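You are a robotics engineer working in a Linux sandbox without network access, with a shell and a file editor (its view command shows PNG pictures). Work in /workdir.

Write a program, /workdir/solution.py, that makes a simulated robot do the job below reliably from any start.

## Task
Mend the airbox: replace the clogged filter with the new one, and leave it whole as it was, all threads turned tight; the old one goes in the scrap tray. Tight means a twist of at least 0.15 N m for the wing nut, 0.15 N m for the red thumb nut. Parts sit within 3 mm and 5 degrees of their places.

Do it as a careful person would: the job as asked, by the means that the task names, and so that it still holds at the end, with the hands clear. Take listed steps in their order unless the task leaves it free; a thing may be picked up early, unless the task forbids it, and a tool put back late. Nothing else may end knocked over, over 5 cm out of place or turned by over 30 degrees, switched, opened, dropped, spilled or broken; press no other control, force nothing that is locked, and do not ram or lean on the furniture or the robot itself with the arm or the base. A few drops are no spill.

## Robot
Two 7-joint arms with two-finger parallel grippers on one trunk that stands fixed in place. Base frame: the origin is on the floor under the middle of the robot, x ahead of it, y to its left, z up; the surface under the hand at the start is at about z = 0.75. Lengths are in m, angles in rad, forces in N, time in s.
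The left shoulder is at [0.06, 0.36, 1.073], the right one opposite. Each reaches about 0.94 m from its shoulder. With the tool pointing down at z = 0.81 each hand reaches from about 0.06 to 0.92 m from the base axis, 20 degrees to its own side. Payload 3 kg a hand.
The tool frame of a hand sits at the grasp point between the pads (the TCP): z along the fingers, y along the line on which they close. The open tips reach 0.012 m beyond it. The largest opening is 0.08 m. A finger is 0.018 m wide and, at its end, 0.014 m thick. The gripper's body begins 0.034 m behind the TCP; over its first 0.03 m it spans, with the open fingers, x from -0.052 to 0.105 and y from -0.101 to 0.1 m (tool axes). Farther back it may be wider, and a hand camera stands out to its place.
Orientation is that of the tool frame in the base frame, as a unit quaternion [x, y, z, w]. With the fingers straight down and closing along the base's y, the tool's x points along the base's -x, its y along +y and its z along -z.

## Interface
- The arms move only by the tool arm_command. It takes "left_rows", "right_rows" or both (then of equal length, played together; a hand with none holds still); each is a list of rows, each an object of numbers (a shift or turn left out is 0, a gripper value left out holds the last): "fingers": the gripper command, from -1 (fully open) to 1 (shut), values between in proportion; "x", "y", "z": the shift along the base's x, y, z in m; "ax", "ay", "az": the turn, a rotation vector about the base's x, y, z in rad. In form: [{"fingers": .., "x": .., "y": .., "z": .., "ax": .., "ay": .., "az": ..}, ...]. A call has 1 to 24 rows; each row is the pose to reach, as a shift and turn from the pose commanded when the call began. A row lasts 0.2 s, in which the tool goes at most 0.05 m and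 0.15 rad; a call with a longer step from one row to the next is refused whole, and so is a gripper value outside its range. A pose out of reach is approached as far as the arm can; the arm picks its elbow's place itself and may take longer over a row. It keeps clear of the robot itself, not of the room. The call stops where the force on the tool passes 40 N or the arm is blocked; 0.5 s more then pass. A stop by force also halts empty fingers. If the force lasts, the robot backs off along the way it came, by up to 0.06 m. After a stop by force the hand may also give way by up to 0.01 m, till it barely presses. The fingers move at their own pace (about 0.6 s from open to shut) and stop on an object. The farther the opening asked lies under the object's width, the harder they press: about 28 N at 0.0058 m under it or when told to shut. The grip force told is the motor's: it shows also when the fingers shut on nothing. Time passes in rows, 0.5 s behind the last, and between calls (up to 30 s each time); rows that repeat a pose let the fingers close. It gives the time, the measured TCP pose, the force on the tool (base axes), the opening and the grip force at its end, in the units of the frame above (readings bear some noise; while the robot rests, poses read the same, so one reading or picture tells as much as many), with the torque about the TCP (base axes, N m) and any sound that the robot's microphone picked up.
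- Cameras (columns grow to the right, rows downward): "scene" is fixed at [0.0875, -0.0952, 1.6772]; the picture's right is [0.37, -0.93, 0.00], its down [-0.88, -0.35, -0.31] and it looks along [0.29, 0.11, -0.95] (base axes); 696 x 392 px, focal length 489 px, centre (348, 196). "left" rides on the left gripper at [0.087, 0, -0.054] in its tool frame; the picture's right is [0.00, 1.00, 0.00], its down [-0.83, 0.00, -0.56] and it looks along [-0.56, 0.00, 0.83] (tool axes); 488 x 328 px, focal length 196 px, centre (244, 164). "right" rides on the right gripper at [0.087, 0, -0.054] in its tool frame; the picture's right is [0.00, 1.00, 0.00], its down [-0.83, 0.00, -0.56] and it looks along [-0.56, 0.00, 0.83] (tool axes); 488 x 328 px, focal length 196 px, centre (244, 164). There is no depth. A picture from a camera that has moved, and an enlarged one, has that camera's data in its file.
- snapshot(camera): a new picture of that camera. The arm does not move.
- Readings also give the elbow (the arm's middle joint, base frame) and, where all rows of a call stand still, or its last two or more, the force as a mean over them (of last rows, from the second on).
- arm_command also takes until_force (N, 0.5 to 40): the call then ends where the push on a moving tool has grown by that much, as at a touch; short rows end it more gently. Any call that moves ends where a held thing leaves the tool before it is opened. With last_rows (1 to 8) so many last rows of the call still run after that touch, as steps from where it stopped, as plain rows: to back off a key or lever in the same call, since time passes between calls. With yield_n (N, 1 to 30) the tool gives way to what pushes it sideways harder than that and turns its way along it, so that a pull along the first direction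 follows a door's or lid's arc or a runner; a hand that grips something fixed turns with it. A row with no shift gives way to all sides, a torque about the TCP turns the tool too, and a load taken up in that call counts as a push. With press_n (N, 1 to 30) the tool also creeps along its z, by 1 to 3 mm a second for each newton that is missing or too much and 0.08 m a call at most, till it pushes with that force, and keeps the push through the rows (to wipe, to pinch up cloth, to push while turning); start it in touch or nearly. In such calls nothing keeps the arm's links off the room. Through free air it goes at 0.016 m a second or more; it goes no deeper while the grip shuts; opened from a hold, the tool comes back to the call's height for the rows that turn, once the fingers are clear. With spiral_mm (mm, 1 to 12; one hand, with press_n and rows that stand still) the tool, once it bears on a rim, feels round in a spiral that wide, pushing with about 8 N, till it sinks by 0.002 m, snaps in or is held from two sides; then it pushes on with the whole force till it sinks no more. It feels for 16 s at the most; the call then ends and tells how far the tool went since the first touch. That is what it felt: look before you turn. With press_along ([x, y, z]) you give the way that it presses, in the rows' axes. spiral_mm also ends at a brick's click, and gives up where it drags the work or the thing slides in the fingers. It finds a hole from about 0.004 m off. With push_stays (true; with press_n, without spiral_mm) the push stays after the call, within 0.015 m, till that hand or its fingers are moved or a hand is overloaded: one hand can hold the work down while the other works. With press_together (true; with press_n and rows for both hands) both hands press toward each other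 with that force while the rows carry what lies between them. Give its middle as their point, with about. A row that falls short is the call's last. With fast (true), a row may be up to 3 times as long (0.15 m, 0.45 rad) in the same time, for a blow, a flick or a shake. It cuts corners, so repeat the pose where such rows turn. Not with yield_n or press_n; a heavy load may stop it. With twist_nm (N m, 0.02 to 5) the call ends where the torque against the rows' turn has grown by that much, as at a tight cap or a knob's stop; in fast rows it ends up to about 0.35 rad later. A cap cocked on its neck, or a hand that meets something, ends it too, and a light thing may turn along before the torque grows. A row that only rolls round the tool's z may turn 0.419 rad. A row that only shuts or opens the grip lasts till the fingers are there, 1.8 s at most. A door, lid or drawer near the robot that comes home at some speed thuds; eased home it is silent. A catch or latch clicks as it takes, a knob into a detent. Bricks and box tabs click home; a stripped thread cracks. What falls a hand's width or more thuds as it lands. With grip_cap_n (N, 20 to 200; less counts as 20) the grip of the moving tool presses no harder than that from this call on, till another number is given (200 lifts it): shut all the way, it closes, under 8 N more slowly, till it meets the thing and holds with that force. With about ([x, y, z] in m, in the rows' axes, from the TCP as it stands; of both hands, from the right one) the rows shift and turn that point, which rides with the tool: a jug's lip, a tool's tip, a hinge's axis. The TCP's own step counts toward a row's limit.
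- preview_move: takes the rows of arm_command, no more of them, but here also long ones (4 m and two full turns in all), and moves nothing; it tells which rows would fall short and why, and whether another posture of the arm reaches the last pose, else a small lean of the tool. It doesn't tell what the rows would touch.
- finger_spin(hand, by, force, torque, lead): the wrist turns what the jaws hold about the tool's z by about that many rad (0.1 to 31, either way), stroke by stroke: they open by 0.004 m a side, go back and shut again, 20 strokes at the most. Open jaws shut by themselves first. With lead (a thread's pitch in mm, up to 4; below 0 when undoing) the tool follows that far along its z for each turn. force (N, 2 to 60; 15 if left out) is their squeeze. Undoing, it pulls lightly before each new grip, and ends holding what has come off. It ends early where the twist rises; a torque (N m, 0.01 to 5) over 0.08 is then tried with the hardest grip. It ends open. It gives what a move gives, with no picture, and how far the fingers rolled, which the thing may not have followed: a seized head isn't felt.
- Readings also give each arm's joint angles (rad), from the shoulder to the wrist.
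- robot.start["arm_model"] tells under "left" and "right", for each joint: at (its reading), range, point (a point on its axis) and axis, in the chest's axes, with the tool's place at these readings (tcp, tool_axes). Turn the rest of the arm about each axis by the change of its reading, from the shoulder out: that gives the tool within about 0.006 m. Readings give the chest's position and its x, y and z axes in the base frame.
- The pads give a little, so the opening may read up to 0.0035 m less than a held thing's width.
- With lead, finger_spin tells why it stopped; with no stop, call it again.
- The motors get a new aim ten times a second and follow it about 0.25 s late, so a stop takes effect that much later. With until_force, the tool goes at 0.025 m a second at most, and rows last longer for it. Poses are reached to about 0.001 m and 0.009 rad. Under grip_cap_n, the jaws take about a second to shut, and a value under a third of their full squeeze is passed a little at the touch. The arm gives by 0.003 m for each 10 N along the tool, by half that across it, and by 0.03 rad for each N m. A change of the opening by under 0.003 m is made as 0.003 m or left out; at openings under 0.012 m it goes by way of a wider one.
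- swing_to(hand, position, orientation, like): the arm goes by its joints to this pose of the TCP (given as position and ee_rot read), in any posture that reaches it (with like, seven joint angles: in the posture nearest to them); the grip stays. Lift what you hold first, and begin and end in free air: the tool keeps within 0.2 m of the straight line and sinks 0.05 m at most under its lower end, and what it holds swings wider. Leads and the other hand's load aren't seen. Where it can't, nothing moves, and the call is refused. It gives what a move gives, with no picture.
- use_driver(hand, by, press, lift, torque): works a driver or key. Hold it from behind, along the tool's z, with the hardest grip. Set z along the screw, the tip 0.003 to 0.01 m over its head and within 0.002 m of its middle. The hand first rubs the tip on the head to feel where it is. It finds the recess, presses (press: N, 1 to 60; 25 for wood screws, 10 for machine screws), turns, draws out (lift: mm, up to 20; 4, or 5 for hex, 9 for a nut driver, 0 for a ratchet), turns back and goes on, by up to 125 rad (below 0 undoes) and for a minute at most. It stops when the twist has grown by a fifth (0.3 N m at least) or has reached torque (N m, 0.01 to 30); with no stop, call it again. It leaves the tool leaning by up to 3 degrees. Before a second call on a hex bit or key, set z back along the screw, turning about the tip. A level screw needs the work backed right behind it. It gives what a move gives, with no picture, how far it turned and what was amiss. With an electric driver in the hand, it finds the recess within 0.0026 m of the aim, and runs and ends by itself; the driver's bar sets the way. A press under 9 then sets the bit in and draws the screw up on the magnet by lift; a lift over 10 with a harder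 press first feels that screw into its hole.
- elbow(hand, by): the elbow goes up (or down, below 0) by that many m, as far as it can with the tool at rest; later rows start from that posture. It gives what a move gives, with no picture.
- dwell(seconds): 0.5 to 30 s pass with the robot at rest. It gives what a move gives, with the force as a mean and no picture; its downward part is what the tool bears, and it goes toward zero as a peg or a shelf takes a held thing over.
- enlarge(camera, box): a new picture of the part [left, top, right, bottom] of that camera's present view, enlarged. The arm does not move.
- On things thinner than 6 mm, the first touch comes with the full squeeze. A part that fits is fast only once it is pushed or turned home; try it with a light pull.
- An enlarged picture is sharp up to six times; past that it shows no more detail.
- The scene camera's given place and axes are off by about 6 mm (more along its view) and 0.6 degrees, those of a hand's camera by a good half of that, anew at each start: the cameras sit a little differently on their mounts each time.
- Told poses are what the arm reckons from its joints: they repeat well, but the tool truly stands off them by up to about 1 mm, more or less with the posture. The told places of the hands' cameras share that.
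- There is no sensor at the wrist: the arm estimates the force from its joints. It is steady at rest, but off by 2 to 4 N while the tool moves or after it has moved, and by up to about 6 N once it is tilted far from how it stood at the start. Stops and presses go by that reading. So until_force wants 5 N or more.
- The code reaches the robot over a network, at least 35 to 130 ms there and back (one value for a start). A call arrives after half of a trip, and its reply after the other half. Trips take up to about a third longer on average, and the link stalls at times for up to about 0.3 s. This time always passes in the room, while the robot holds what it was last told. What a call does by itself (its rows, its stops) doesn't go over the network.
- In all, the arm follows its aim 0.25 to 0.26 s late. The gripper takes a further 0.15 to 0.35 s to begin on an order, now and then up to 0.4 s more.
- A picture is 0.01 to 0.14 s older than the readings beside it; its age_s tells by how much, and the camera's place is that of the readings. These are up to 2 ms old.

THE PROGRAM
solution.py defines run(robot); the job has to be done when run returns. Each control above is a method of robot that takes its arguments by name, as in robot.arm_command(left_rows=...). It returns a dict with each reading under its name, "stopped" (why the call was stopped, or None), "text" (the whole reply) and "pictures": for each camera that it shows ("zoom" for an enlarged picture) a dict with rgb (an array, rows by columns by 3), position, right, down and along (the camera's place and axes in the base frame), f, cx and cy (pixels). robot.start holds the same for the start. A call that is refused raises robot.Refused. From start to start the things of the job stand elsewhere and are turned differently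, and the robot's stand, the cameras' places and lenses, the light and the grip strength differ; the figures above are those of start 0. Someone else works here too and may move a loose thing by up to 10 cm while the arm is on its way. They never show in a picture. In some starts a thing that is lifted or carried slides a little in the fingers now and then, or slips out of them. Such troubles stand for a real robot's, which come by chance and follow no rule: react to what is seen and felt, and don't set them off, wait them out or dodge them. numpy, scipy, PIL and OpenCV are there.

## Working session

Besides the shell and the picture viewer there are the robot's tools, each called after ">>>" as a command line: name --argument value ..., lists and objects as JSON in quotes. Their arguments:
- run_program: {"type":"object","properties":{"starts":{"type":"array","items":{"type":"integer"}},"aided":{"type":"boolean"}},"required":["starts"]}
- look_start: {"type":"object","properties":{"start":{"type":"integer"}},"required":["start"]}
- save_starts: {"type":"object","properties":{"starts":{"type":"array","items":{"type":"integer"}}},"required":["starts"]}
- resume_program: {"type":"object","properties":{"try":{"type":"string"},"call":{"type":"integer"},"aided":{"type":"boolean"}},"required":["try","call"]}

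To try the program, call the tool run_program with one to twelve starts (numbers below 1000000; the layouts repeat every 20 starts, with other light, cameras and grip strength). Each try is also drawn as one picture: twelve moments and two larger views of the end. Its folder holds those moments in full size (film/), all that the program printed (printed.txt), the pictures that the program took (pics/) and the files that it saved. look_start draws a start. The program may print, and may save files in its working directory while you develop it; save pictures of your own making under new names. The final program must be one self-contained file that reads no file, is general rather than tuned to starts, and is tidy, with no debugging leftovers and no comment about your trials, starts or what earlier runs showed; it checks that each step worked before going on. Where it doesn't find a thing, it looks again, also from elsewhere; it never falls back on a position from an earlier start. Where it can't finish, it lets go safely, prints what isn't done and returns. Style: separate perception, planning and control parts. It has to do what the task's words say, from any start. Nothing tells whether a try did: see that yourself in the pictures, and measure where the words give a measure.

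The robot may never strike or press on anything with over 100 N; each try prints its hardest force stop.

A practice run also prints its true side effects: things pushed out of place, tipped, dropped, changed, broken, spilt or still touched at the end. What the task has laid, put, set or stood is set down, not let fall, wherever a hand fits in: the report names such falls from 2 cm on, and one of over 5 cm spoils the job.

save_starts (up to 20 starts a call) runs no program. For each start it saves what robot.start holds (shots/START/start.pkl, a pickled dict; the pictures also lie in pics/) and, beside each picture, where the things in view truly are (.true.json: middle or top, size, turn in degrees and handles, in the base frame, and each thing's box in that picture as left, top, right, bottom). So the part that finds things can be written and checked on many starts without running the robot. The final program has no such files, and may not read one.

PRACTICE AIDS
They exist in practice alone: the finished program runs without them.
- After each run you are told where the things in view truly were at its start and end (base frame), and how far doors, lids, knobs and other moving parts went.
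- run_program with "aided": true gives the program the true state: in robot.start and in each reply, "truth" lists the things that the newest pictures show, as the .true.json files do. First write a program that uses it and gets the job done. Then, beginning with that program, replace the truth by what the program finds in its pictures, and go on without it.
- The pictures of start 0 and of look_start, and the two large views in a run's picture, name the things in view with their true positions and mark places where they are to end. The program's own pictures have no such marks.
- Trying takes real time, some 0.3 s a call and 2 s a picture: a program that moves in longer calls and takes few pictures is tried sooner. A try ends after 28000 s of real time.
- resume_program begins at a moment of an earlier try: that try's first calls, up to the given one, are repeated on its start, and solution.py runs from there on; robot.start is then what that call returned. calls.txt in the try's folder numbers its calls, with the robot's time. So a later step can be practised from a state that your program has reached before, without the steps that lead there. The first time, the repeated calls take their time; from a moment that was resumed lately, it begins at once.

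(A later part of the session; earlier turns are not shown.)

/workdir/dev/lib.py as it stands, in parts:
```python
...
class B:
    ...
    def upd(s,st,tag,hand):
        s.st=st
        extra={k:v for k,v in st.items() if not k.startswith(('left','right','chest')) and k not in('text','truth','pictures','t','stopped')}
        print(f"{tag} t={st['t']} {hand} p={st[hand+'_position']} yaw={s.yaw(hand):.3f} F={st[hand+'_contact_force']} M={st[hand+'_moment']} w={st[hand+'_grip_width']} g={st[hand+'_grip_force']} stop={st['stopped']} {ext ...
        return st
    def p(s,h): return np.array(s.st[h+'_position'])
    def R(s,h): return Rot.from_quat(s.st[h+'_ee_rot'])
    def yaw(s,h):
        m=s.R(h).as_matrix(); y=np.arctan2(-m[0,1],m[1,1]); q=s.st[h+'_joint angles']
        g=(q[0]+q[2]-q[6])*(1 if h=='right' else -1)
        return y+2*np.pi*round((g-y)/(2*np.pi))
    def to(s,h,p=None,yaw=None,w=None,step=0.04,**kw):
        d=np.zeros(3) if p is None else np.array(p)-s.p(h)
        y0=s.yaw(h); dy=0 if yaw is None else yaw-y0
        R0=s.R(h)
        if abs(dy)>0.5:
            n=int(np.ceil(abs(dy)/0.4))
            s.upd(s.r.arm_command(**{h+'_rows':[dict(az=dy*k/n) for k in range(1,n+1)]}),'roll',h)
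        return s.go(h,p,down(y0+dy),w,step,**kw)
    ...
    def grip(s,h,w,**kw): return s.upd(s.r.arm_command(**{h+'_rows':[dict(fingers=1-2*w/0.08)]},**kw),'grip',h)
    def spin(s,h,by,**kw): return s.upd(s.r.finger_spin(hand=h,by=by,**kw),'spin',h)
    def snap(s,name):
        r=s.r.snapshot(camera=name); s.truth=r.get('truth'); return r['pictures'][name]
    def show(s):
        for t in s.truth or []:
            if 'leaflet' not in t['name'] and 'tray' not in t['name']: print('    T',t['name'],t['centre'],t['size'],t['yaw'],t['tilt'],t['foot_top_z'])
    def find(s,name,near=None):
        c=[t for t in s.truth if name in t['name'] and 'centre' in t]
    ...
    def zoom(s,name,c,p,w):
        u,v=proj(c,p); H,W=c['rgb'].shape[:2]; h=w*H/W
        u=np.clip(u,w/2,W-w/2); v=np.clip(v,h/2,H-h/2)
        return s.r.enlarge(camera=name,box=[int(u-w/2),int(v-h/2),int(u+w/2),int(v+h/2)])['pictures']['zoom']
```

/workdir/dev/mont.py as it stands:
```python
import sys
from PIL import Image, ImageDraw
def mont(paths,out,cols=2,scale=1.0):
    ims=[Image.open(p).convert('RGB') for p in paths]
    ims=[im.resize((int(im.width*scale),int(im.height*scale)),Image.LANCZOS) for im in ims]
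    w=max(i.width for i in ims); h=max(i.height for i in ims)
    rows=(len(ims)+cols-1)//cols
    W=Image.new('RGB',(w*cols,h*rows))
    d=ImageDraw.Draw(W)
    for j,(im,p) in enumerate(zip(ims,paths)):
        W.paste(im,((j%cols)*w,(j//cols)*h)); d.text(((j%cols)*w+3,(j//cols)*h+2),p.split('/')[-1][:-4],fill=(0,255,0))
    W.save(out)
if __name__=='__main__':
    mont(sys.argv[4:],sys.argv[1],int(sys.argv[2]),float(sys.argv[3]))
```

>>> resume_program --try "004_start13" --call 14 --aided true

```text
start 13: the program ran to its end; ended at 426 s after 49 calls; force stops 1, the hardest at 51 N; side effects: none; picture: runs/005_start13/film.png
truly, at the start (base frame, m): air filter housing middle [0.515, -0.159, 0.795], turned -91.0 degrees; new filter middle [0.565, -0.421, 0.779], turned 129.0 degrees; housing cover middle [0.501, -0.159, 0.836], turned -91.0 degrees; red thumb nut middle [0.502, -0.079, 0.833], turned -91.0 degrees; red thumb nut middle [0.5, -0.239, 0.833], turned -91.0 degrees; scrap tray top [0.482, 0.077, 0.754], turned -84.0 degrees; scrap tray middle [0.482, 0.077, 0.765], turned -84.0 degrees; airbox leaflet middle [0.797, -0.189, 0.883], turned -88.0 degrees
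truly, at the end (base frame, m): air filter housing middle [0.513, -0.17, 0.795], turned -90.0 degrees; new filter middle [0.565, -0.421, 0.779], turned 129.0 degrees; filter end plate middle [0.499, -0.17, 0.819], turned -90.0 degrees; housing cover middle [0.42, -0.56, 0.766], turned -90.0 degrees; wing nut middle [0.499, -0.17, 0.835], turned -90.0 degrees; red thumb nut middle [0.37, -0.331, 0.759], turned 85.0 degrees; red thumb nut middle [0.416, -0.334, 0.761], turned 103.0 degrees; clogged filter middle [0.499, -0.17, 0.783], turned -90.0 degrees; scrap tray top [0.482, 0.077, 0.754], turned -84.0 degrees; scrap tray middle [0.482, 0.077, 0.765], turned -84.0 degrees; airbox leaflet middle [0.797, -0.189, 0.883], turned -88.0 degrees
o t=422.2 right p=[0.4195, -0.5597, 0.9301] yaw=0.006 F=[0.1, 0.6, -4.3] M=[-0.08, -0.05, 0.36] w=0.0701 g=0.1 stop=None {'stops so far': '1, the hardest at 51 N'} q=[-0.588, -0.168, 0.086, 2.677, 0.023, 0.625, -0.527]
    T air filter housing [0.513, -0.17, 0.795] [0.21, 0.168, 0.09] -90.0 0 [0.75, 0.84]
    T new filter [0.565, -0.421, 0.779] [0.084, 0.082, 0.058] 129.0 0 [0.75, 0.808]
    T filter end plate [0.499, -0.17, 0.819] [0.08, 0.08, 0.015] -90.0 0 [0.812, 0.827]
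    T housing cover [0.42, -0.56, 0.766] [0.21, 0.14, 0.032] -90.0 0 [0.75, 0.782]
    T wing nut [0.499, -0.17, 0.835] [0.034, 0.013, 0.016] -90.0 0 [0.827, 0.843]
    T red thumb nut [0.37, -0.331, 0.759] [0.024, 0.024, 0.018] 85.0 0 [0.75, 0.768]
    T red thumb nut [0.416, -0.334, 0.761] [0.024, 0.024, 0.018] 103.0 83 [0.745, 0.778]
    T clogged filter [0.499, -0.17, 0.783] [0.084, 0.082, 0.058] -90.0 0 [0.754, 0.812]
go t=425.6 right p=[0.5001, -0.1715, 0.9303] yaw=-0.004 F=[-0.7, -0.2, 0.2] M=[-0.1, -0.12, 0.04] w=0.0701 g=0.1 stop=None {'stops so far': '1, the hardest at 51 N'} q=[-0.175, 0.019, 0.578, 2.457, -0.012, 0.665, 0.415]
    T air filter housing [0.513, -0.17, 0.795] [0.21, 0.168, 0.09] -90.0 0 [0.75, 0.84]
    T new filter [0.565, -0.421, 0.779] [0.084, 0.082, 0.058] 129.0 0 [0.75, 0.808]
    T filter end plate [0.499, -0.17, 0.819] [0.08, 0.08, 0.015] -90.0 0 [0.812, 0.827]
    T housing cover [0.42, -0.56, 0.766] [0.21, 0.14, 0.032] -90.0 0 [0.75, 0.782]
    T wing nut [0.499, -0.17, 0.835] [0.034, 0.013, 0.016] -90.0 0 [0.827, 0.843]
    T red thumb nut [0.37, -0.331, 0.759] [0.024, 0.024, 0.018] 85.0 0 [0.75, 0.768]
    T red thumb nut [0.416, -0.334, 0.761] [0.024, 0.024, 0.018] 103.0 83 [0.745, 0.778]
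    T clogged filter [0.499, -0.17, 0.783] [0.084, 0.082, 0.058] -90.0 0 [0.754, 0.812]
    T air filter housing [0.513, -0.17, 0.795] [0.21, 0.168, 0.09] -90.0 0 [0.75, 0.84]
    T new filter [0.565, -0.421, 0.779] [0.084, 0.082, 0.058] 129.0 0 [0.75, 0.808]
    T filter end plate [0.499, -0.17, 0.819] [0.08, 0.08, 0.015] -90.0 0 [0.812, 0.827]
    T housing cover [0.42, -0.56, 0.766] [0.21, 0.14, 0.032] -90.0 0 [0.75, 0.782]
    T wing nut [0.499, -0.17, 0.835] [0.034, 0.013, 0.016] -90.0 0 [0.827, 0.843]
    T red thumb nut [0.37, -0.331, 0.759] [0.024, 0.024, 0.018] 85.0 0 [0.75, 0.768]
    T red thumb nut [0.416, -0.334, 0.761] [0.024, 0.024, 0.018] 103.0 83 [0.745, 0.778]
    T clogged filter [0.499, -0.17, 0.783] [0.084, 0.082, 0.058] -90.0 0 [0.754, 0.812]
```

```bash
cd /workdir; R=$(ls -d runs/* | tail -1); echo $R; cut -c1-260 $R/printed.txt | grep -v "new filter"; ls $R/pics/*.png | xargs -n1 basename | tr '\n' ' '
```

```text
runs/005_start13
go t=198.5 right p=[0.497, -0.2409, 0.8881] yaw=4.261 F=[-0.6, 0.9, -0.6] M=[-0.41, -0.24, -0.04] w=0.023 g=41.5 stop=None {} q=[-1.11, 0.286, 1.325, 2.519, -0.49, 0.632, -3.644]
roll t=201.4 right p=[0.497, -0.2405, 0.8886] yaw=0.010 F=[1.0, 0.1, -1.5] M=[-0.05, -0.19, 0.02] w=0.023 g=42.0 stop=None {} q=[-0.497, 0.068, 0.756, 2.562, -0.131, 0.522, 0.36]
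go t=202.1 right p=[0.4975, -0.2405, 0.8886] yaw=-0.006 F=[-0.7, 0.4, -1.5] M=[-0.08, -0.24, 0.27] w=0.023 g=42.5 stop=None {} q=[-0.504, 0.073, 0.757, 2.553, -0.094, 0.538, 0.339]
    T air filter housing [0.513, -0.161, 0.795] [0.21, 0.168, 0.09] -92.0 0 [0.75, 0.84]
    T housing cover [0.499, -0.161, 0.836] [0.21, 0.14, 0.032] -92.0 0 [0.82, 0.852]
    T red thumb nut [0.501, -0.081, 0.833] [0.024, 0.024, 0.018] -92.0 0 [0.824, 0.842]
    T red thumb nut [0.497, -0.241, 0.884] [0.024, 0.024, 0.018] 83.0 2 [0.875, 0.894]
go t=203.4 right p=[0.4298, -0.3296, 0.9198] yaw=-0.006 F=[1.0, 2.2, -0.7] M=[-0.11, -0.1, 0.2] w=0.023 g=41.9 stop=None {} q=[-0.525, -0.314, 0.668, 2.796, 0.337, 0.618, -0.154]
go t=205.0 right p=[0.4313, -0.3289, 0.7905] yaw=-0.008 F=[-0.3, 0.5, -0.6] M=[-0.18, -0.17, 0.14] w=0.023 g=42.4 stop=stopped in row 4 (right hand): the force on the tool passed its limit at 51 N (the readings are from after the stop); the commanded pose is n
go t=206.5 right p=[0.4317, -0.3284, 0.7896] yaw=-0.004 F=[0.1, -0.1, -0.6] M=[-0.22, -0.13, 0.13] w=0.023 g=41.6 stop=stopped in row 2 (right hand): the force on the tool changed by as much as was asked; the commanded pose now lies on the row's line, as far a
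grip t=207.6 right p=[0.4312, -0.3292, 0.79] yaw=-0.006 F=[0.6, -0.1, -0.8] M=[-0.04, -0.2, 0.19] w=0.04 g=0.1 stop=None {'stops so far': '1, the hardest at 51 N'} q=[-0.485, 0.248, 0.435, 2.754, -0.557, 0.195, 0.49]
go t=209.2 right p=[0.4299, -0.3296, 0.9201] yaw=-0.006 F=[-1.1, 0.0, -1.1] M=[-0.09, -0.33, -0.03] w=0.04 g=0.1 stop=None {'stops so far': '1, the hardest at 51 N'} q=[-0.579, -0.326, 0.728, 2.793, 0.372, 0.628, -0.18]
go t=211.2 right p=[0.5001, -0.0797, 0.8991] yaw=0.002 F=[0.6, -0.9, -1.1] M=[-0.03, -0.32, 0.23] w=0.04 g=0.1 stop=None {'stops so far': '1, the hardest at 51 N'} q=[-0.372, 0.328, 0.929, 2.299, -0.426, 0.695, 0.866]
    T air filter housing [0.513, -0.161, 0.795] [0.21, 0.168, 0.09] -91.0 0 [0.75, 0.84]
    T housing cover [0.499, -0.161, 0.836] [0.21, 0.14, 0.032] -91.0 0 [0.82, 0.852]
    T red thumb nut [0.501, -0.081, 0.833] [0.024, 0.024, 0.018] -91.0 0 [0.824, 0.842]
    T red thumb nut [0.416, -0.334, 0.761] [0.024, 0.024, 0.018] 103.0 83 [0.745, 0.778]
go t=212.0 right p=[0.501, -0.0817, 0.8709] yaw=0.004 F=[0.1, 1.9, -0.3] M=[-0.16, -0.22, 0.15] w=0.04 g=0.1 stop=None {'stops so far': '1, the hardest at 51 N'} q=[-0.323, 0.396, 0.857, 2.302, -0.499, 0.634, 0.906]
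go t=213.9 right p=[0.5005, -0.0809, 0.8378] yaw=0.004 F=[1.0, -1.0, -0.5] M=[0.16, -0.16, 0.11] w=0.04 g=0.1 stop=None {'stops so far': '1, the hardest at 51 N'} q=[-0.239, 0.468, 0.757, 2.293, -0.6, 0.578, 0.979]
spin t=281.2 right p=[0.5016, -0.0862, 0.84] yaw=4.544 F=[1.2, -1.2, -1.7] M=[0.06, -0.15, -0.02] w=0.0374 g=0.1 stop=None {'stops so far': '1, the hardest at 51 N', 'fingers rolled': -17.104, 'strokes': 6} q=[-0.572, 0.7, 1.086, 2.264, -0.97, 0.759, -3.341]
spin t=356.3 right p=[0.4994, -0.0894, 0.843] yaw=4.551 F=[0.9, 0.9, -2.2] M=[-0.09, -0.13, 0.08] w=0.0374 g=0.0 stop=None {'stops so far': '1, the hardest at 51 N', 'fingers rolled': -15.708, 'strokes': 6} q=[-0.518, 0.609, 1.021, 2.286, -0.855, 0.695, -3.419
spin t=388.1 right p=[0.4992, -0.0907, 0.849] yaw=4.551 F=[-0.5, 0.8, -0.2] M=[-0.16, -0.33, -0.04] w=0.0234 g=16.8 stop=it has come off its thread and is still held {'stops so far': '1, the hardest at 51 N', 'fingers rolled': -6.283, 'strokes': 3} q=[-0.522, 
go t=389.8 right p=[0.4989, -0.0911, 0.8996] yaw=4.548 F=[0.7, 0.1, -1.1] M=[-0.09, -0.33, 0.15] w=0.023 g=42.3 stop=None {'stops so far': '1, the hardest at 51 N'} q=[-0.696, 0.538, 1.237, 2.302, -0.737, 0.792, -3.491]
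roll t=392.9 right p=[0.4991, -0.0906, 0.8991] yaw=0.008 F=[1.0, -0.3, -3.0] M=[-0.13, -0.21, 0.15] w=0.023 g=42.4 stop=None {'stops so far': '1, the hardest at 51 N'} q=[0.04, 0.202, 0.503, 2.337, -0.164, 0.639, 0.66]
go t=393.6 right p=[0.4989, -0.0905, 0.899] yaw=-0.008 F=[0.5, -1.4, -1.6] M=[0.04, 0.02, 0.01] w=0.023 g=41.8 stop=None {'stops so far': '1, the hardest at 51 N'} q=[0.04, 0.199, 0.503, 2.344, -0.155, 0.627, 0.668]
go t=395.6 right p=[0.3697, -0.3299, 0.9195] yaw=-0.006 F=[2.3, -0.3, -1.2] M=[-0.04, 0.18, 0.01] w=0.023 g=42.1 stop=None {'stops so far': '1, the hardest at 51 N'} q=[-0.129, -0.468, 0.283, 2.978, 0.211, 0.632, -0.042]
go t=397.1 right p=[0.3702, -0.3301, 0.7759] yaw=0.002 F=[1.7, 0.3, 0.5] M=[-0.09, 0.0, 0.02] w=0.023 g=42.5 stop=None {'stops so far': '1, the hardest at 51 N'} q=[-0.035, 0.201, 0.009, 2.932, -0.449, 0.007, 0.421]
go t=398.9 right p=[0.3702, -0.33, 0.7635] yaw=-0.000 F=[0.9, 0.7, -1.3] M=[-0.21, -0.04, 0.2] w=0.023 g=42.1 stop=stopped in row 6 (right hand): the force on the tool changed by as much as was asked; the commanded pose now lies on the row's line, as far along
grip t=400.1 right p=[0.3702, -0.33, 0.7635] yaw=-0.000 F=[0.8, 1.1, -1.1] M=[-0.24, -0.05, 0.21] w=0.04 g=0.0 stop=None {'stops so far': '1, the hardest at 51 N'} q=[0.051, 0.262, -0.077, 2.915, -0.464, -0.04, 0.44]
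go t=401.6 right p=[0.3693, -0.3295, 0.9203] yaw=0.000 F=[-0.2, 0.9, -0.5] M=[-0.03, -0.23, -0.03] w=0.04 g=0.0 stop=None {'stops so far': '1, the hardest at 51 N'} q=[-0.178, -0.483, 0.347, 2.981, 0.272, 0.634, -0.091]
go t=403.3 right p=[0.5017, -0.159, 0.9197] yaw=0.002 F=[0.0, 0.3, -2.9] M=[-0.06, -0.26, 0.05] w=0.0701 g=0.1 stop=None {'stops so far': '1, the hardest at 51 N'} q=[-0.171, 0.07, 0.593, 2.436, -0.066, 0.648, 0.473]
    T air filter housing [0.513, -0.17, 0.795] [0.21, 0.168, 0.09] -90.0 0 [0.75, 0.84]
    T housing cover [0.499, -0.17, 0.836] [0.21, 0.14, 0.032] -90.0 0 [0.82, 0.852]
    T red thumb nut [0.37, -0.331, 0.759] [0.024, 0.024, 0.018] 85.0 0 [0.75, 0.768]
    T red thumb nut [0.416, -0.334, 0.761] [0.024, 0.024, 0.018] 103.0 83 [0.745, 0.778]
go t=404.5 right p=[0.4986, -0.1706, 0.8694] yaw=0.002 F=[1.3, 0.9, -1.5] M=[-0.18, -0.1, 0.13] w=0.0701 g=0.1 stop=None {'stops so far': '1, the hardest at 51 N'} q=[-0.157, 0.185, 0.541, 2.475, -0.19, 0.513, 0.543]
go t=406.2 right p=[0.499, -0.1694, 0.8403] yaw=0.002 F=[1.4, -2.1, 0.6] M=[0.18, -0.07, 0.32] w=0.0701 g=0.0 stop=None {'stops so far': '1, the hardest at 51 N'} q=[-0.117, 0.271, 0.487, 2.464, -0.286, 0.45, 0.613]
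grip t=407.9 right p=[0.499, -0.1696, 0.8403] yaw=0.002 F=[0.9, 0.3, -1.4] M=[-0.15, -0.19, 0.12] w=0.0541 g=43.9 stop=None {'stops so far': '1, the hardest at 51 N'} q=[-0.117, 0.271, 0.487, 2.464, -0.286, 0.45, 0.611]
go t=411.2 right p=[0.4991, -0.1702, 0.9007] yaw=0.002 F=[1.3, 0.5, -3.3] M=[-0.18, -0.01, 0.1] w=0.0541 g=43.8 stop=None {'stops so far': '1, the hardest at 51 N'} q=[-0.168, 0.098, 0.565, 2.47, -0.091, 0.588, 0.471]
    T air filter housing [0.513, -0.17, 0.795] [0.21, 0.168, 0.09] -90.0 0 [0.75, 0.84]
    T housing cover [0.499, -0.171, 0.896] [0.21, 0.14, 0.032] -90.0 0 [0.88, 0.912]
    T red thumb nut [0.37, -0.331, 0.759] [0.024, 0.024, 0.018] 85.0 0 [0.75, 0.768]
    T red thumb nut [0.416, -0.334, 0.761] [0.024, 0.024, 0.018] 103.0 83 [0.745, 0.778]
    T air filter housing [0.513, -0.17, 0.795] [0.21, 0.168, 0.09] -90.0 0 [0.75, 0.84]
    T filter end plate [0.499, -0.17, 0.819] [0.08, 0.08, 0.015] -90.0 0 [0.812, 0.827]
    T housing cover [0.499, -0.171, 0.896] [0.21, 0.14, 0.032] -90.0 0 [0.88, 0.912]
    T wing nut [0.499, -0.17, 0.835] [0.034, 0.013, 0.016] -90.0 0 [0.827, 0.843]
    T red thumb nut [0.37, -0.331, 0.759] [0.024, 0.024, 0.018] 85.0 0 [0.75, 0.768]
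    T red thumb nut [0.416, -0.334, 0.761] [0.024, 0.024, 0.018] 103.0 83 [0.745, 0.778]
    T clogged filter [0.499, -0.17, 0.783] [0.084, 0.082, 0.058] -90.0 0 [0.754, 0.812]
go t=414.7 right p=[0.4207, -0.5588, 0.9204] yaw=-0.004 F=[0.4, 2.1, -2.9] M=[-0.19, -0.09, 0.08] w=0.0541 g=44.7 stop=None {'stops so far': '1, the hardest at 51 N'} q=[-0.599, -0.138, 0.098, 2.676, 0.021, 0.604, -0.515]
go t=416.2 right p=[0.4196, -0.5604, 0.9193] yaw=0.006 F=[-0.9, -0.1, -1.3] M=[0.11, -0.12, 0.1] w=0.0541 g=44.1 stop=None {'stops so far': '1, the hardest at 51 N'} q=[-0.599, -0.134, 0.094, 2.677, 0.019, 0.6, -0.527]
go t=417.7 right p=[0.4199, -0.5602, 0.7836] yaw=0.006 F=[2.4, -1.3, -2.0] M=[0.22, 0.05, 0.22] w=0.0541 g=43.4 stop=None {'stops so far': '1, the hardest at 51 N'} q=[-0.572, 0.291, 0.049, 2.658, -0.08, 0.195, -0.454]
go t=419.9 right p=[0.42, -0.5605, 0.7702] yaw=0.006 F=[1.7, -0.4, 1.5] M=[0.58, -0.39, 0.01] w=0.0541 g=43.9 stop=stopped in row 6 (right hand): the force on the tool changed by as much as was asked; the commanded pose now lies on the row's line, as far along
    T air filter housing [0.513, -0.17, 0.795] [0.21, 0.168, 0.09] -90.0 0 [0.75, 0.84]
    T filter end plate [0.499, -0.17, 0.819] [0.08, 0.08, 0.015] -90.0 0 [0.812, 0.827]
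    T housing cover [0.42, -0.561, 0.766] [0.21, 0.14, 0.032] -90.0 0 [0.75, 0.782]
    T wing nut [0.499, -0.17, 0.835] [0.034, 0.013, 0.016] -90.0 0 [0.827, 0.843]
    T red thumb nut [0.37, -0.331, 0.759] [0.024, 0.024, 0.018] 85.0 0 [0.75, 0.768]
    T red thumb nut [0.416, -0.334, 0.761] [0.024, 0.024, 0.018] 103.0 83 [0.745, 0.778]
    T clogged filter [0.499, -0.17, 0.783] [0.084, 0.082, 0.058] -90.0 0 [0.754, 0.812]
grip t=420.9 right p=[0.4201, -0.5603, 0.7703] yaw=0.006 F=[-0.5, -0.5, -1.4] M=[0.1, -0.25, 0.04] w=0.0701 g=0.0 stop=None {'stops so far': '1, the hardest at 51 N'} q=[-0.565, 0.339, 0.038, 2.644, -0.086, 0.161, -0.449]
go t=422.2 right p=[0.4195, -0.5597, 0.9301] yaw=0.006 F=[0.1, 0.6, -4.3] M=[-0.08, -0.05, 0.36] w=0.0701 g=0.1 stop=None {'stops so far': '1, the hardest at 51 N'} q=[-0.588, -0.168, 0.086, 2.677, 0.023, 0.625, -0.527]
    T air filter housing [0.513, -0.17, 0.795] [0.21, 0.168, 0.09] -90.0 0 [0.75, 0.84]
    T filter end plate [0.499, -0.17, 0.819] [0.08, 0.08, 0.015] -90.0 0 [0.812, 0.827]
    T housing cover [0.42, -0.56, 0.766] [0.21, 0.14, 0.032] -90.0 0 [0.75, 0.782]
    T wing nut [0.499, -0.17, 0.835] [0.034, 0.013, 0.016] -90.0 0 [0.827, 0.843]
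    T red thumb nut [0.37, -0.331, 0.759] [0.024, 0.024, 0.018] 85.0 0 [0.75, 0.768]
    T red thumb nut [0.416, -0.334, 0.761] [0.024, 0.024, 0.018] 103.0 83 [0.745, 0.778]
    T clogged filter [0.499, -0.17, 0.783] [0.084, 0.082, 0.058] -90.0 0 [0.754, 0.812]
go t=425.6 right p=[0.5001, -0.1715, 0.9303] yaw=-0.004 F=[-0.7, -0.2, 0.2] M=[-0.1, -0.12, 0.04] w=0.0701 g=0.1 stop=None {'stops so far': '1, the hardest at 51 N'} q=[-0.175, 0.019, 0.578, 2.457, -0.012, 0.665, 0.415]
    T air filter housing [0.513, -0.17, 0.795] [0.21, 0.168, 0.09] -90.0 0 [0.75, 0.84]
    T filter end plate [0.499, -0.17, 0.819] [0.08, 0.08, 0.015] -90.0 0 [0.812, 0.827]
    T housing cover [0.42, -0.56, 0.766] [0.21, 0.14, 0.032] -90.0 0 [0.75, 0.782]
    T wing nut [0.499, -0.17, 0.835] [0.034, 0.013, 0.016] -90.0 0 [0.827, 0.843]
    T red thumb nut [0.37, -0.331, 0.759] [0.024, 0.024, 0.018] 85.0 0 [0.75, 0.768]
    T red thumb nut [0.416, -0.334, 0.761] [0.024, 0.024, 0.018] 103.0 83 [0.745, 0.778]
    T clogged filter [0.499, -0.17, 0.783] [0.084, 0.082, 0.058] -90.0 0 [0.754, 0.812]
    T air filter housing [0.513, -0.17, 0.795] [0.21, 0.168, 0.09] -90.0 0 [0.75, 0.84]
    T filter end plate [0.499, -0.17, 0.819] [0.08, 0.08, 0.015] -90.0 0 [0.812, 0.827]
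    T housing cover [0.42, -0.56, 0.766] [0.21, 0.14, 0.032] -90.0 0 [0.75, 0.782]
    T wing nut [0.499, -0.17, 0.835] [0.034, 0.013, 0.016] -90.0 0 [0.827, 0.843]
    T red thumb nut [0.37, -0.331, 0.759] [0.024, 0.024, 0.018] 85.0 0 [0.75, 0.768]
    T red thumb nut [0.416, -0.334, 0.761] [0.024, 0.024, 0.018] 103.0 83 [0.745, 0.778]
    T clogged filter [0.499, -0.17, 0.783] [0.084, 0.082, 0.058] -90.0 0 [0.754, 0.812]
024_right.png 025_zoom.png 026_zoom.png 034_right.png 052_right.png 056_right.png 059_right.png 060_scene.png 065_right.png 068_right.png 070_right.png 071_zoom.png 072_scene.png 073_zoom.png 074_zoom.png 
```

```bash
cd /workdir; P=runs/005_start13/pics; python3 dev/mont.py /tmp/b.png 3 1.0 $P/024_right.png $P/025_zoom.png $P/026_zoom.png $P/056_right.png $P/059_right.png $P/068_right.png $P/070_right.png $P/071_zoom.png $P/034_right.png;  python3 dev/mont.py /tmp/a.png 2 1.0 $P/060_scene.png $P/072_scene.png $P/073_zoom.png $P/074_zoom.png; grep -o "stop=stopped[^{]*" runs/005_start13/printed.txt | sort -u; tail -12 runs/005_start13/calls.txt | tr '\n' ';'
```

```text
stop=stopped in row 2 (right hand): the force on the tool changed by as much as was asked; the commanded pose now lies on the row's line, as far along as the tool got 
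stop=stopped in row 4 (right hand): the force on the tool passed its limit at 51 N (the readings are from after the stop); the commanded pose is now the measured one 
stop=stopped in row 6 (right hand): the force on the tool changed by as much as was asked; the commanded pose now lies on the row's line, as far along as the tool got 
52 417.7 s arm_command;53 419.9 s arm_command;54 419.9 s snapshot;55 420.9 s arm_command;56 422.2 s arm_command;57 422.3 s snapshot;58 425.6 s arm_command;59 425.7 s snapshot;60 425.7 s enlarge;61 425.8 s snapshot;62 425.9 s enlarge;63 425.9 s enlarge;
```

View /tmp/b.png

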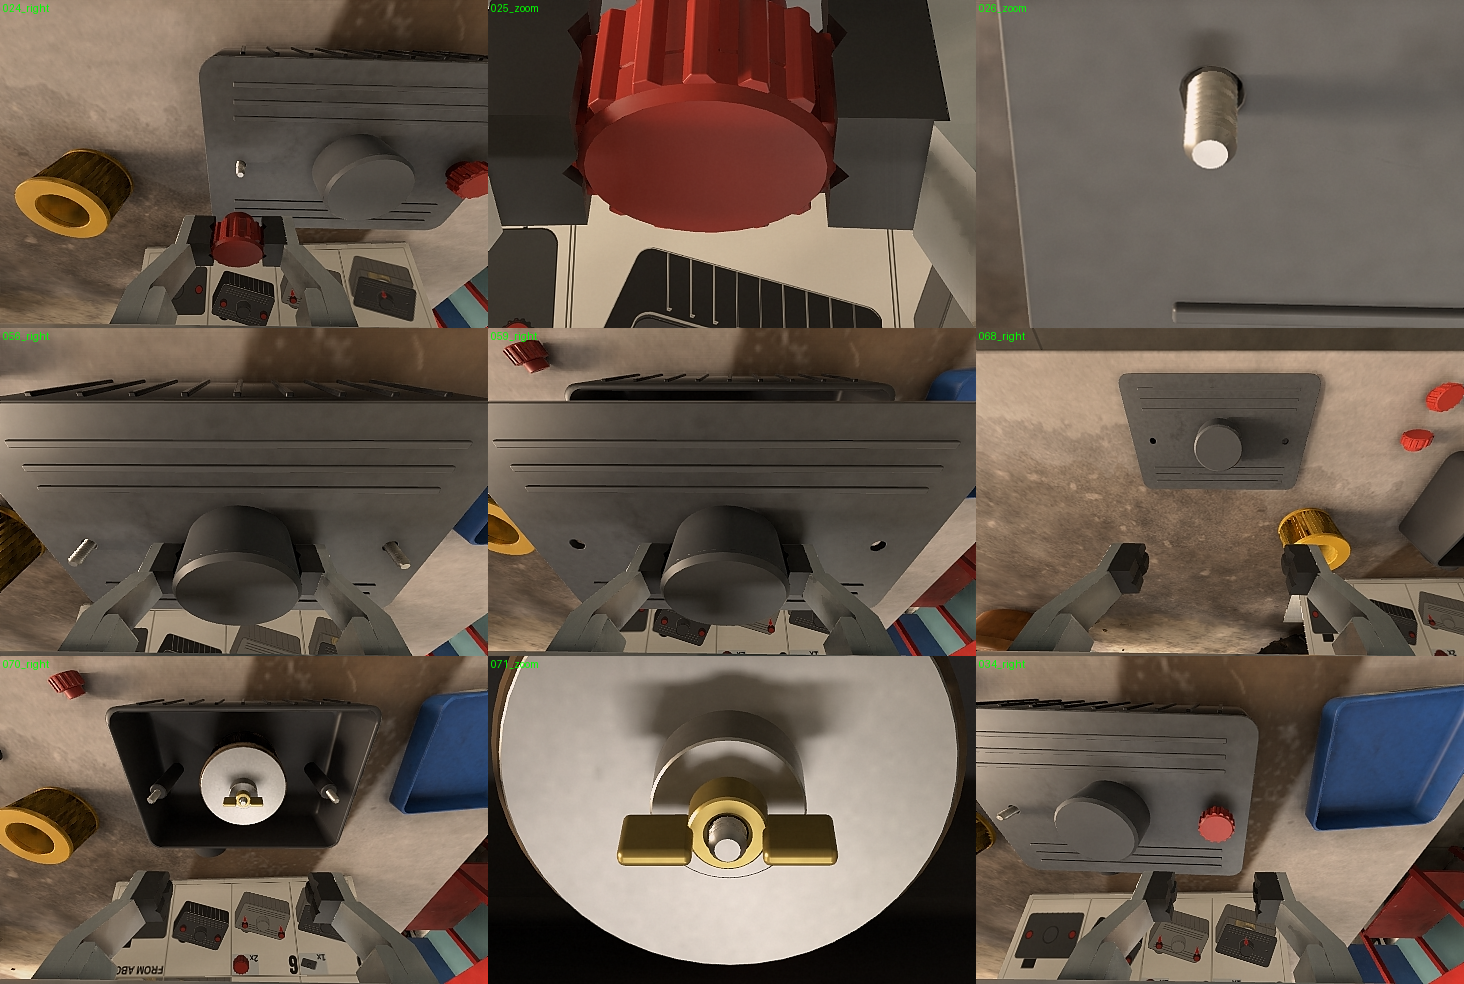

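View /tmp/a.png

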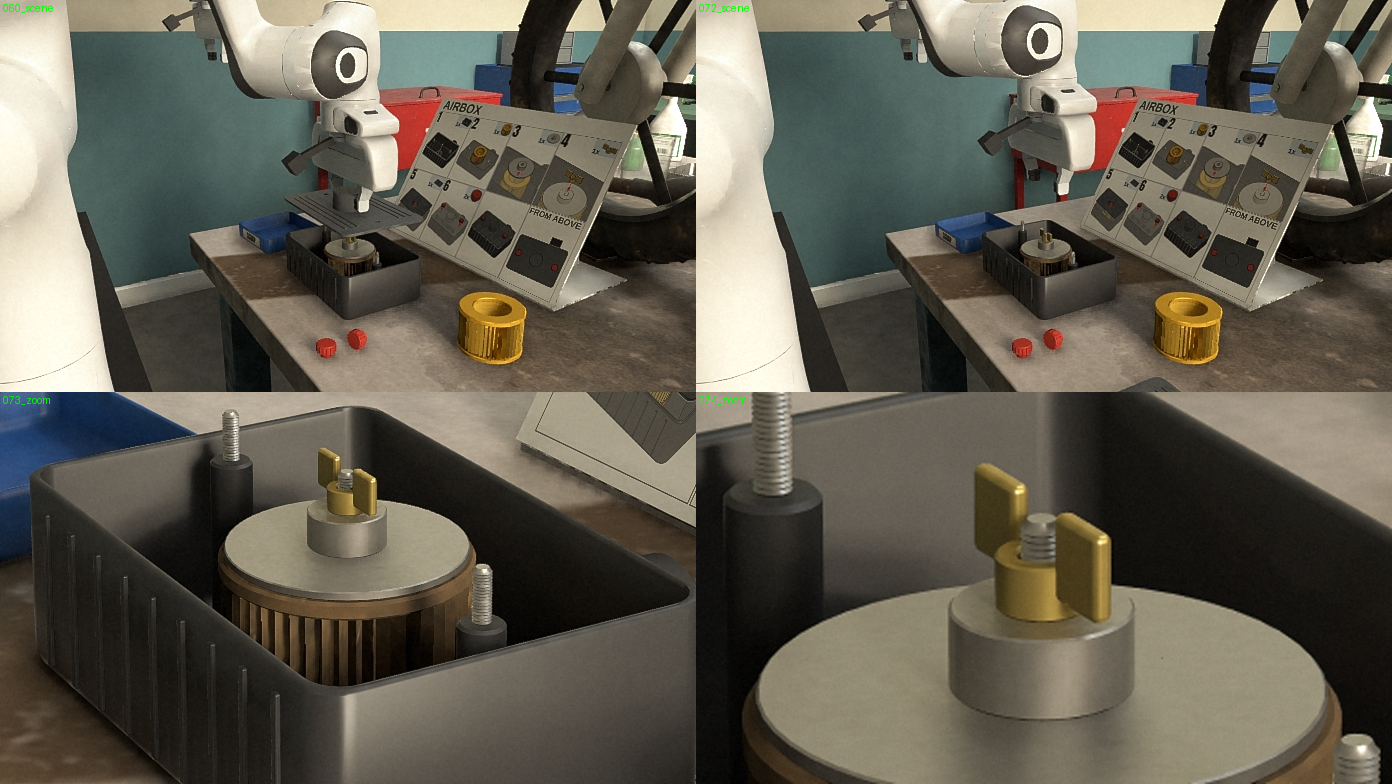

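```bash
cd /workdir; python3 - <<'EOF'
s=open('dev/lib.py').read()
a=s.index("        extra={k:v"); b=s.index("        return st\n",a)
s=s[:a]+'''        extra={k:v for k,v in st.items() if not k.startswith(('left','right','chest','stops so')) and k not in('text','truth','pictures','t','stopped')}
        stop=(st['stopped'] or '')[:110]
        print(f"{tag} t={st['t']} p={st[hand+'_position']} yaw={s.yaw(hand):.3f} F={st[hand+'_contact_force']} M={st[hand+'_moment']} w={st[hand+'_grip_width']} g={st[hand+'_grip_force']} {stop} {extra or ''}")
'''+s[b:]
s=s.replace('''    def show(s):
        for t in s.truth or []:
            if 'leaflet' not in t['name'] and 'tray' not in t['name']: print('    T',t['name'],t['centre'],t['size'],t['yaw'],t['tilt'],t['foot_top_z'])
''','''    def show(s,*names):
        for t in s.truth or []:
            if any(n in t['name'] for n in names) and 'centre' in t: print('    T',t['name'],t['centre'],t['yaw'],t['tilt'],t['foot_top_z'])
    def rows(s,h,rows,tag='rows',**kw): return s.upd(s.r.arm_command(**{h+'_rows':rows},**kw),tag,h)
''')
open('dev/lib.py','w').write(s)
EOF
cat > dev/e.py <<'EOF'
def run(robot):
    b=B(robot); h='right'
    n=np.array([0.499,-0.17])
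    f=lambda w:1-2*w/0.08
    b.to(h,[*n,0.88],0,w=0.044)
    for d in ([0.0005,0,0],[0.0005,0,0],[0.0005,0,0],[-0.0005,0,0],[-0.0005,0,0],[-0.0005,0,0],[0,0.0005,0],[0,0.0005,0],[0,-0.0005,0],[0,-0.0005,0],[0,0,0]):
        b.rows(h,[dict(x=d[0],y=d[1],z=d[2])],'fine'+str(d))
    c=b.snap(h); robot.enlarge(camera=h,box=[120,200,244,328]); robot.enlarge(camera=h,box=[244,200,368,328])
    b.to(h,[*n,0.88],0)
    b.to(h,[*n,0.841],until_force=8)
    b.grip(h,0)
    c=b.snap(h); b.zoom(h,c,b.p(h),140); b.show('wing','housing')
    for k in range(11):
        N=8; dz=0.0005
        rows=[dict(az=np.pi*(i+1)/N,z=dz*(i+1)/N,fingers=1) for i in range(N)]
        b.rows(h,rows,'turn')
        rows=[dict(fingers=f(0.044))]+[dict(az=-np.pi*(i+1)/N) for i in range(N)]+[dict(az=-np.pi),dict(az=-np.pi,fingers=1)]
        b.rows(h,rows,'back')
        if k%3==0: b.snap('scene'); b.show('wing','housing')
    st=b.spin(h,-31.0,lead=-1.0)
    b.snap('scene'); b.show('wing','housing')
    c=b.snap(h); b.zoom(h,c,b.p(h),140)
EOF
cat dev/lib.py dev/e.py > solution.py
```

```text
(no output)
```

>>> resume_program --try "005_start13" --call 58 --aided true

```text
start 13: the program ran to its end; ended at 538 s after 50 calls; force stops 1, the hardest at 51 N; side effects: ab wing is still touched; picture: runs/006_start13/film.png
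truly, at the start (base frame, m): air filter housing middle [0.515, -0.159, 0.795], turned -91.0 degrees; new filter middle [0.565, -0.421, 0.779], turned 129.0 degrees; housing cover middle [0.501, -0.159, 0.836], turned -91.0 degrees; red thumb nut middle [0.502, -0.079, 0.833], turned -91.0 degrees; red thumb nut middle [0.5, -0.239, 0.833], turned -91.0 degrees; scrap tray top [0.482, 0.077, 0.754], turned -84.0 degrees; scrap tray middle [0.482, 0.077, 0.765], turned -84.0 degrees; airbox leaflet middle [0.797, -0.189, 0.883], turned -88.0 degrees
truly, at the end (base frame, m): air filter housing middle [0.484, -0.171, 0.795], turned 91.0 degrees; new filter middle [0.565, -0.421, 0.779], turned 129.0 degrees; filter end plate middle [0.498, -0.171, 0.819], turned 91.0 degrees; housing cover middle [0.42, -0.56, 0.766], turned -90.0 degrees; wing nut middle [0.498, -0.171, 0.846], turned 161.0 degrees; red thumb nut middle [0.37, -0.331, 0.759], turned 85.0 degrees; red thumb nut middle [0.416, -0.334, 0.761], turned 103.0 degrees; clogged filter middle [0.498, -0.17, 0.783], turned 91.0 degrees; scrap tray top [0.482, 0.077, 0.754], turned -84.0 degrees; scrap tray middle [0.482, 0.077, 0.765], turned -84.0 degrees; airbox leaflet middle [0.797, -0.189, 0.883], turned -88.0 degrees
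ousing [0.485, -0.17, 0.795] 87.0 0 [0.75, 0.84]
    T housing cover [0.42, -0.56, 0.766] -90.0 0 [0.75, 0.782]
    T wing nut [0.499, -0.17, 0.836] -90.0 0 [0.828, 0.844]
turn t=470.6 p=[0.4992, -0.1698, 0.8429] yaw=3.148 F=[-1.8, 2.2, -0.9] M=[-0.19, -0.21, 0.17] w=0.0333 g=43.7  
back t=475.0 p=[0.499, -0.1703, 0.8431] yaw=0.004 F=[-0.4, -0.8, -1.7] M=[-0.02, -0.16, 0.21] w=0.0333 g=44.0  
turn t=477.2 p=[0.4991, -0.1698, 0.8437] yaw=3.148 F=[2.4, -2.1, -1.4] M=[0.14, 0.1, 0.19] w=0.0333 g=43.6  
back t=481.7 p=[0.4991, -0.1706, 0.8438] yaw=0.002 F=[-0.2, -0.4, -0.1] M=[0.04, -0.24, 0.1] w=0.0333 g=43.8  
turn t=483.8 p=[0.4989, -0.1703, 0.8442] yaw=3.148 F=[0.5, 0.8, -3.3] M=[-0.1, -0.15, 0.03] w=0.0333 g=43.9  
back t=488.2 p=[0.4992, -0.1703, 0.8441] yaw=0.002 F=[0.6, -0.7, -2.6] M=[-0.02, -0.14, 0.15] w=0.0333 g=43.9  
    T air filter housing [0.485, -0.171, 0.795] 89.0 0 [0.75, 0.84]
    T housing cover [0.42, -0.56, 0.766] -90.0 0 [0.75, 0.782]
    T wing nut [0.499, -0.171, 0.838] 90.0 0 [0.83, 0.846]
turn t=490.5 p=[0.4989, -0.1701, 0.8443] yaw=3.148 F=[0.5, 0.4, -0.4] M=[-0.1, -0.12, -0.02] w=0.0333 g=43.8  
back t=494.7 p=[0.4988, -0.1701, 0.8443] yaw=0.004 F=[1.1, 0.9, -2.0] M=[-0.04, -0.1, -0.06] w=0.0333 g=44.3  
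turn t=497.0 p=[0.4991, -0.1702, 0.8447] yaw=3.148 F=[-0.9, -1.8, -1.6] M=[0.03, -0.17, -0.02] w=0.0333 g=44.1  
back t=501.2 p=[0.4995, -0.1707, 0.8449] yaw=0.002 F=[-1.4, 0.6, -2.6] M=[-0.31, -0.48, 0.08] w=0.0333 g=44.1  
turn t=503.4 p=[0.4992, -0.1703, 0.8453] yaw=3.154 F=[0.9, -1.1, -2.2] M=[-0.15, -0.25, 0.14] w=0.0333 g=43.4  
back t=507.5 p=[0.4993, -0.17, 0.8461] yaw=0.006 F=[-0.5, -0.8, 0.5] M=[-0.09, -0.29, -0.03] w=0.0333 g=44.1  
    T air filter housing [0.486, -0.171, 0.795] 91.0 0 [0.75, 0.84]
    T housing cover [0.42, -0.56, 0.766] -90.0 0 [0.75, 0.782]
    T wing nut [0.5, -0.17, 0.839] -90.0 0 [0.831, 0.847]
turn t=509.9 p=[0.4991, -0.1703, 0.8465] yaw=3.148 F=[-0.2, -0.2, -3.3] M=[-0.02, -0.05, 0.14] w=0.0333 g=44.2  
back t=514.5 p=[0.4988, -0.1705, 0.8462] yaw=0.004 F=[0.2, -0.1, -2.7] M=[-0.22, -0.34, 0.07] w=0.0333 g=43.7  
spin t=538.1 p=[0.4978, -0.1711, 0.8527] yaw=4.370 F=[0.7, -0.7, -1.9] M=[-0.11, -0.11, 0.12] w=0.0336 g=17.6 it has come off its thread and is still held {'fingers rolled': -7.505, 'strokes': 3}
    T air filter housing [0.484, -0.171, 0.795] 91.0 0 [0.75, 0.84]
    T housing cover [0.42, -0.56, 0.766] -90.0 0 [0.75, 0.782]
    T wing nut [0.498, -0.171, 0.846] 161.0 0 [0.838, 0.854]
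```

```bash
cd /workdir; R=$(ls -d runs/* | tail -1); echo $R; head -22 $R/printed.txt| cut -c1-200; ls $R/pics/*.png | xargs -n1 basename | tr '\n' ' '
```

```text
runs/006_start13
go t=426.6 p=[0.4982, -0.1691, 0.8799] yaw=-0.004 F=[1.5, 0.6, -0.8] M=[0.04, -0.05, 0.25] w=0.0442 g=0.2  
fine[0.0005, 0, 0] t=428.1 p=[0.4998, -0.1693, 0.88] yaw=-0.004 F=[2.3, 0.8, 0.4] M=[-0.01, -0.03, 0.12] w=0.0442 g=0.1  
fine[0.0005, 0, 0] t=428.8 p=[0.4998, -0.1693, 0.8799] yaw=-0.004 F=[2.2, 0.8, 0.4] M=[-0.02, -0.09, 0.12] w=0.0442 g=0.0  
fine[0.0005, 0, 0] t=429.6 p=[0.5001, -0.168, 0.88] yaw=-0.004 F=[0.9, 0.6, -1.4] M=[-0.18, -0.19, 0.17] w=0.0442 g=0.0  
fine[-0.0005, 0, 0] t=430.3 p=[0.5001, -0.1681, 0.8799] yaw=-0.004 F=[1.0, 0.6, -1.3] M=[-0.17, -0.17, 0.16] w=0.0442 g=0.0  
fine[-0.0005, 0, 0] t=431.1 p=[0.4995, -0.1691, 0.88] yaw=-0.004 F=[1.2, 1.0, -1.5] M=[-0.21, -0.14, 0.01] w=0.0442 g=0.0  
fine[-0.0005, 0, 0] t=431.8 p=[0.4985, -0.1685, 0.88] yaw=-0.004 F=[2.1, -0.2, -2.8] M=[0.08, -0.15, 0.02] w=0.0442 g=0.1  
fine[0, 0.0005, 0] t=432.6 p=[0.4986, -0.1686, 0.88] yaw=-0.004 F=[2.1, -0.1, -2.7] M=[0.08, -0.15, 0.02] w=0.0442 g=0.1  
fine[0, 0.0005, 0] t=433.4 p=[0.499, -0.1678, 0.8801] yaw=-0.004 F=[3.0, 0.2, -2.4] M=[-0.14, 0.0, 0.02] w=0.0442 g=0.1  
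fine[0, -0.0005, 0] t=434.1 p=[0.4989, -0.1678, 0.8801] yaw=-0.004 F=[2.9, 0.2, -2.3] M=[-0.16, -0.03, 0.04] w=0.0442 g=0.1  
fine[0, -0.0005, 0] t=434.9 p=[0.4985, -0.1686, 0.8801] yaw=-0.004 F=[1.3, -0.8, -1.6] M=[0.06, 0.0, -0.03] w=0.0442 g=0.0  
fine[0, 0, 0] t=435.6 p=[0.4985, -0.1686, 0.8801] yaw=-0.004 F=[1.2, -0.8, -1.8] M=[0.03, -0.01, -0.05] w=0.0442 g=0.0  
go t=436.6 p=[0.4991, -0.17, 0.8799] yaw=0.006 F=[1.0, -0.9, -1.8] M=[0.0, 0.11, 0.02] w=0.0442 g=0.0  
go t=438.7 p=[0.4991, -0.17, 0.8405] yaw=0.008 F=[0.6, -0.6, -1.9] M=[0.02, -0.19, 0.08] w=0.0442 g=0.0  
grip t=440.3 p=[0.4991, -0.17, 0.8405] yaw=0.008 F=[-0.1, -0.8, -1.1] M=[0.11, -0.21, 0.07] w=0.0333 g=43.5  
    T air filter housing [0.513, -0.17, 0.795] -90.0 0 [0.75, 0.84]
    T housing cover [0.42, -0.56, 0.766] -90.0 0 [0.75, 0.782]
    T wing nut [0.499, -0.17, 0.835] -90.0 0 [0.827, 0.843]
turn t=443.4 p=[0.4994, -0.1704, 0.8404] yaw=3.150 F=[1.7, 0.6, -2.1] M=[-0.11, 0.08, 0.32] w=0.0333 g=43.9  
back t=448.6 p=[0.4996, -0.1698, 0.8424] yaw=0.006 F=[-1.9, -0.8, 2.8] M=[-0.19, -0.27, 0.21] w=0.0333 g=44.3  
    T air filter housing [0.485, -0.169, 0.795] 86.0 0 [0.75, 0.84]
    T housing cover [0.42, -0.56, 0.766] -90.0 0 [0.75, 0.782]
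085_right.png 086_zoom.png 087_zoom.png 091_right.png 092_zoom.png 095_scene.png 102_scene.png 109_scene.png 116_scene.png 121_scene.png 122_right.png 123_zoom.png 
```

```bash
cd /workdir; P=runs/006_start13/pics; python3 dev/mont.py /tmp/b.png 3 1.0 $P/085_right.png $P/086_zoom.png $P/087_zoom.png $P/091_right.png $P/092_zoom.png $P/123_zoom.png; cat $P/086_zoom.json; cat $P/085_right.json; tail -9 runs/006_start13/calls.txt | tr '\n' ';'; grep -n "s arm_command" runs/006_start13/calls.txt | sed -n '56,64p' | tr '\n' ';'; grep -E "^[0-9]+ (438|440)" runs/006_start13/calls.txt
```

```text
{"position": [0.4114, -0.1685, 0.9324], "right": [0.0036, 1.0, 0.0045], "down": [0.8268, -0.0055, 0.5624], "along": [0.5624, 0.0017, -0.8268], "f": 501.1, "cx": 402.9, "cy": -92.2, "age_s": 0.047}{"position": [0.4114, -0.1685, 0.9324], "right": [0.0036, 1.0, 0.0045], "down": [0.8268, -0.0055, 0.5624], "along": [0.5625, 0.0017, -0.8268], "f": 195.5, "cx": 244.0, "cy": 164.0, "age_s": 0.044}100 503.4 s arm_command;101 507.5 s arm_command;102 507.6 s snapshot;103 509.9 s arm_command;104 514.5 s arm_command;105 538.1 s finger_spin;106 538.2 s snapshot;107 538.3 s snapshot;108 538.3 s enlarge;84:84 457.7 s arm_command;85:85 461.5 s arm_command;86:86 463.9 s arm_command;87:87 468.3 s arm_command;89:89 470.6 s arm_command;90:90 475.0 s arm_command;91:91 477.2 s arm_command;92:92 481.7 s arm_command;93:93 483.8 s arm_command;75 438.7 s arm_command
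76 440.3 s arm_command
77 440.4 s snapshot
78 440.5 s enlarge
```

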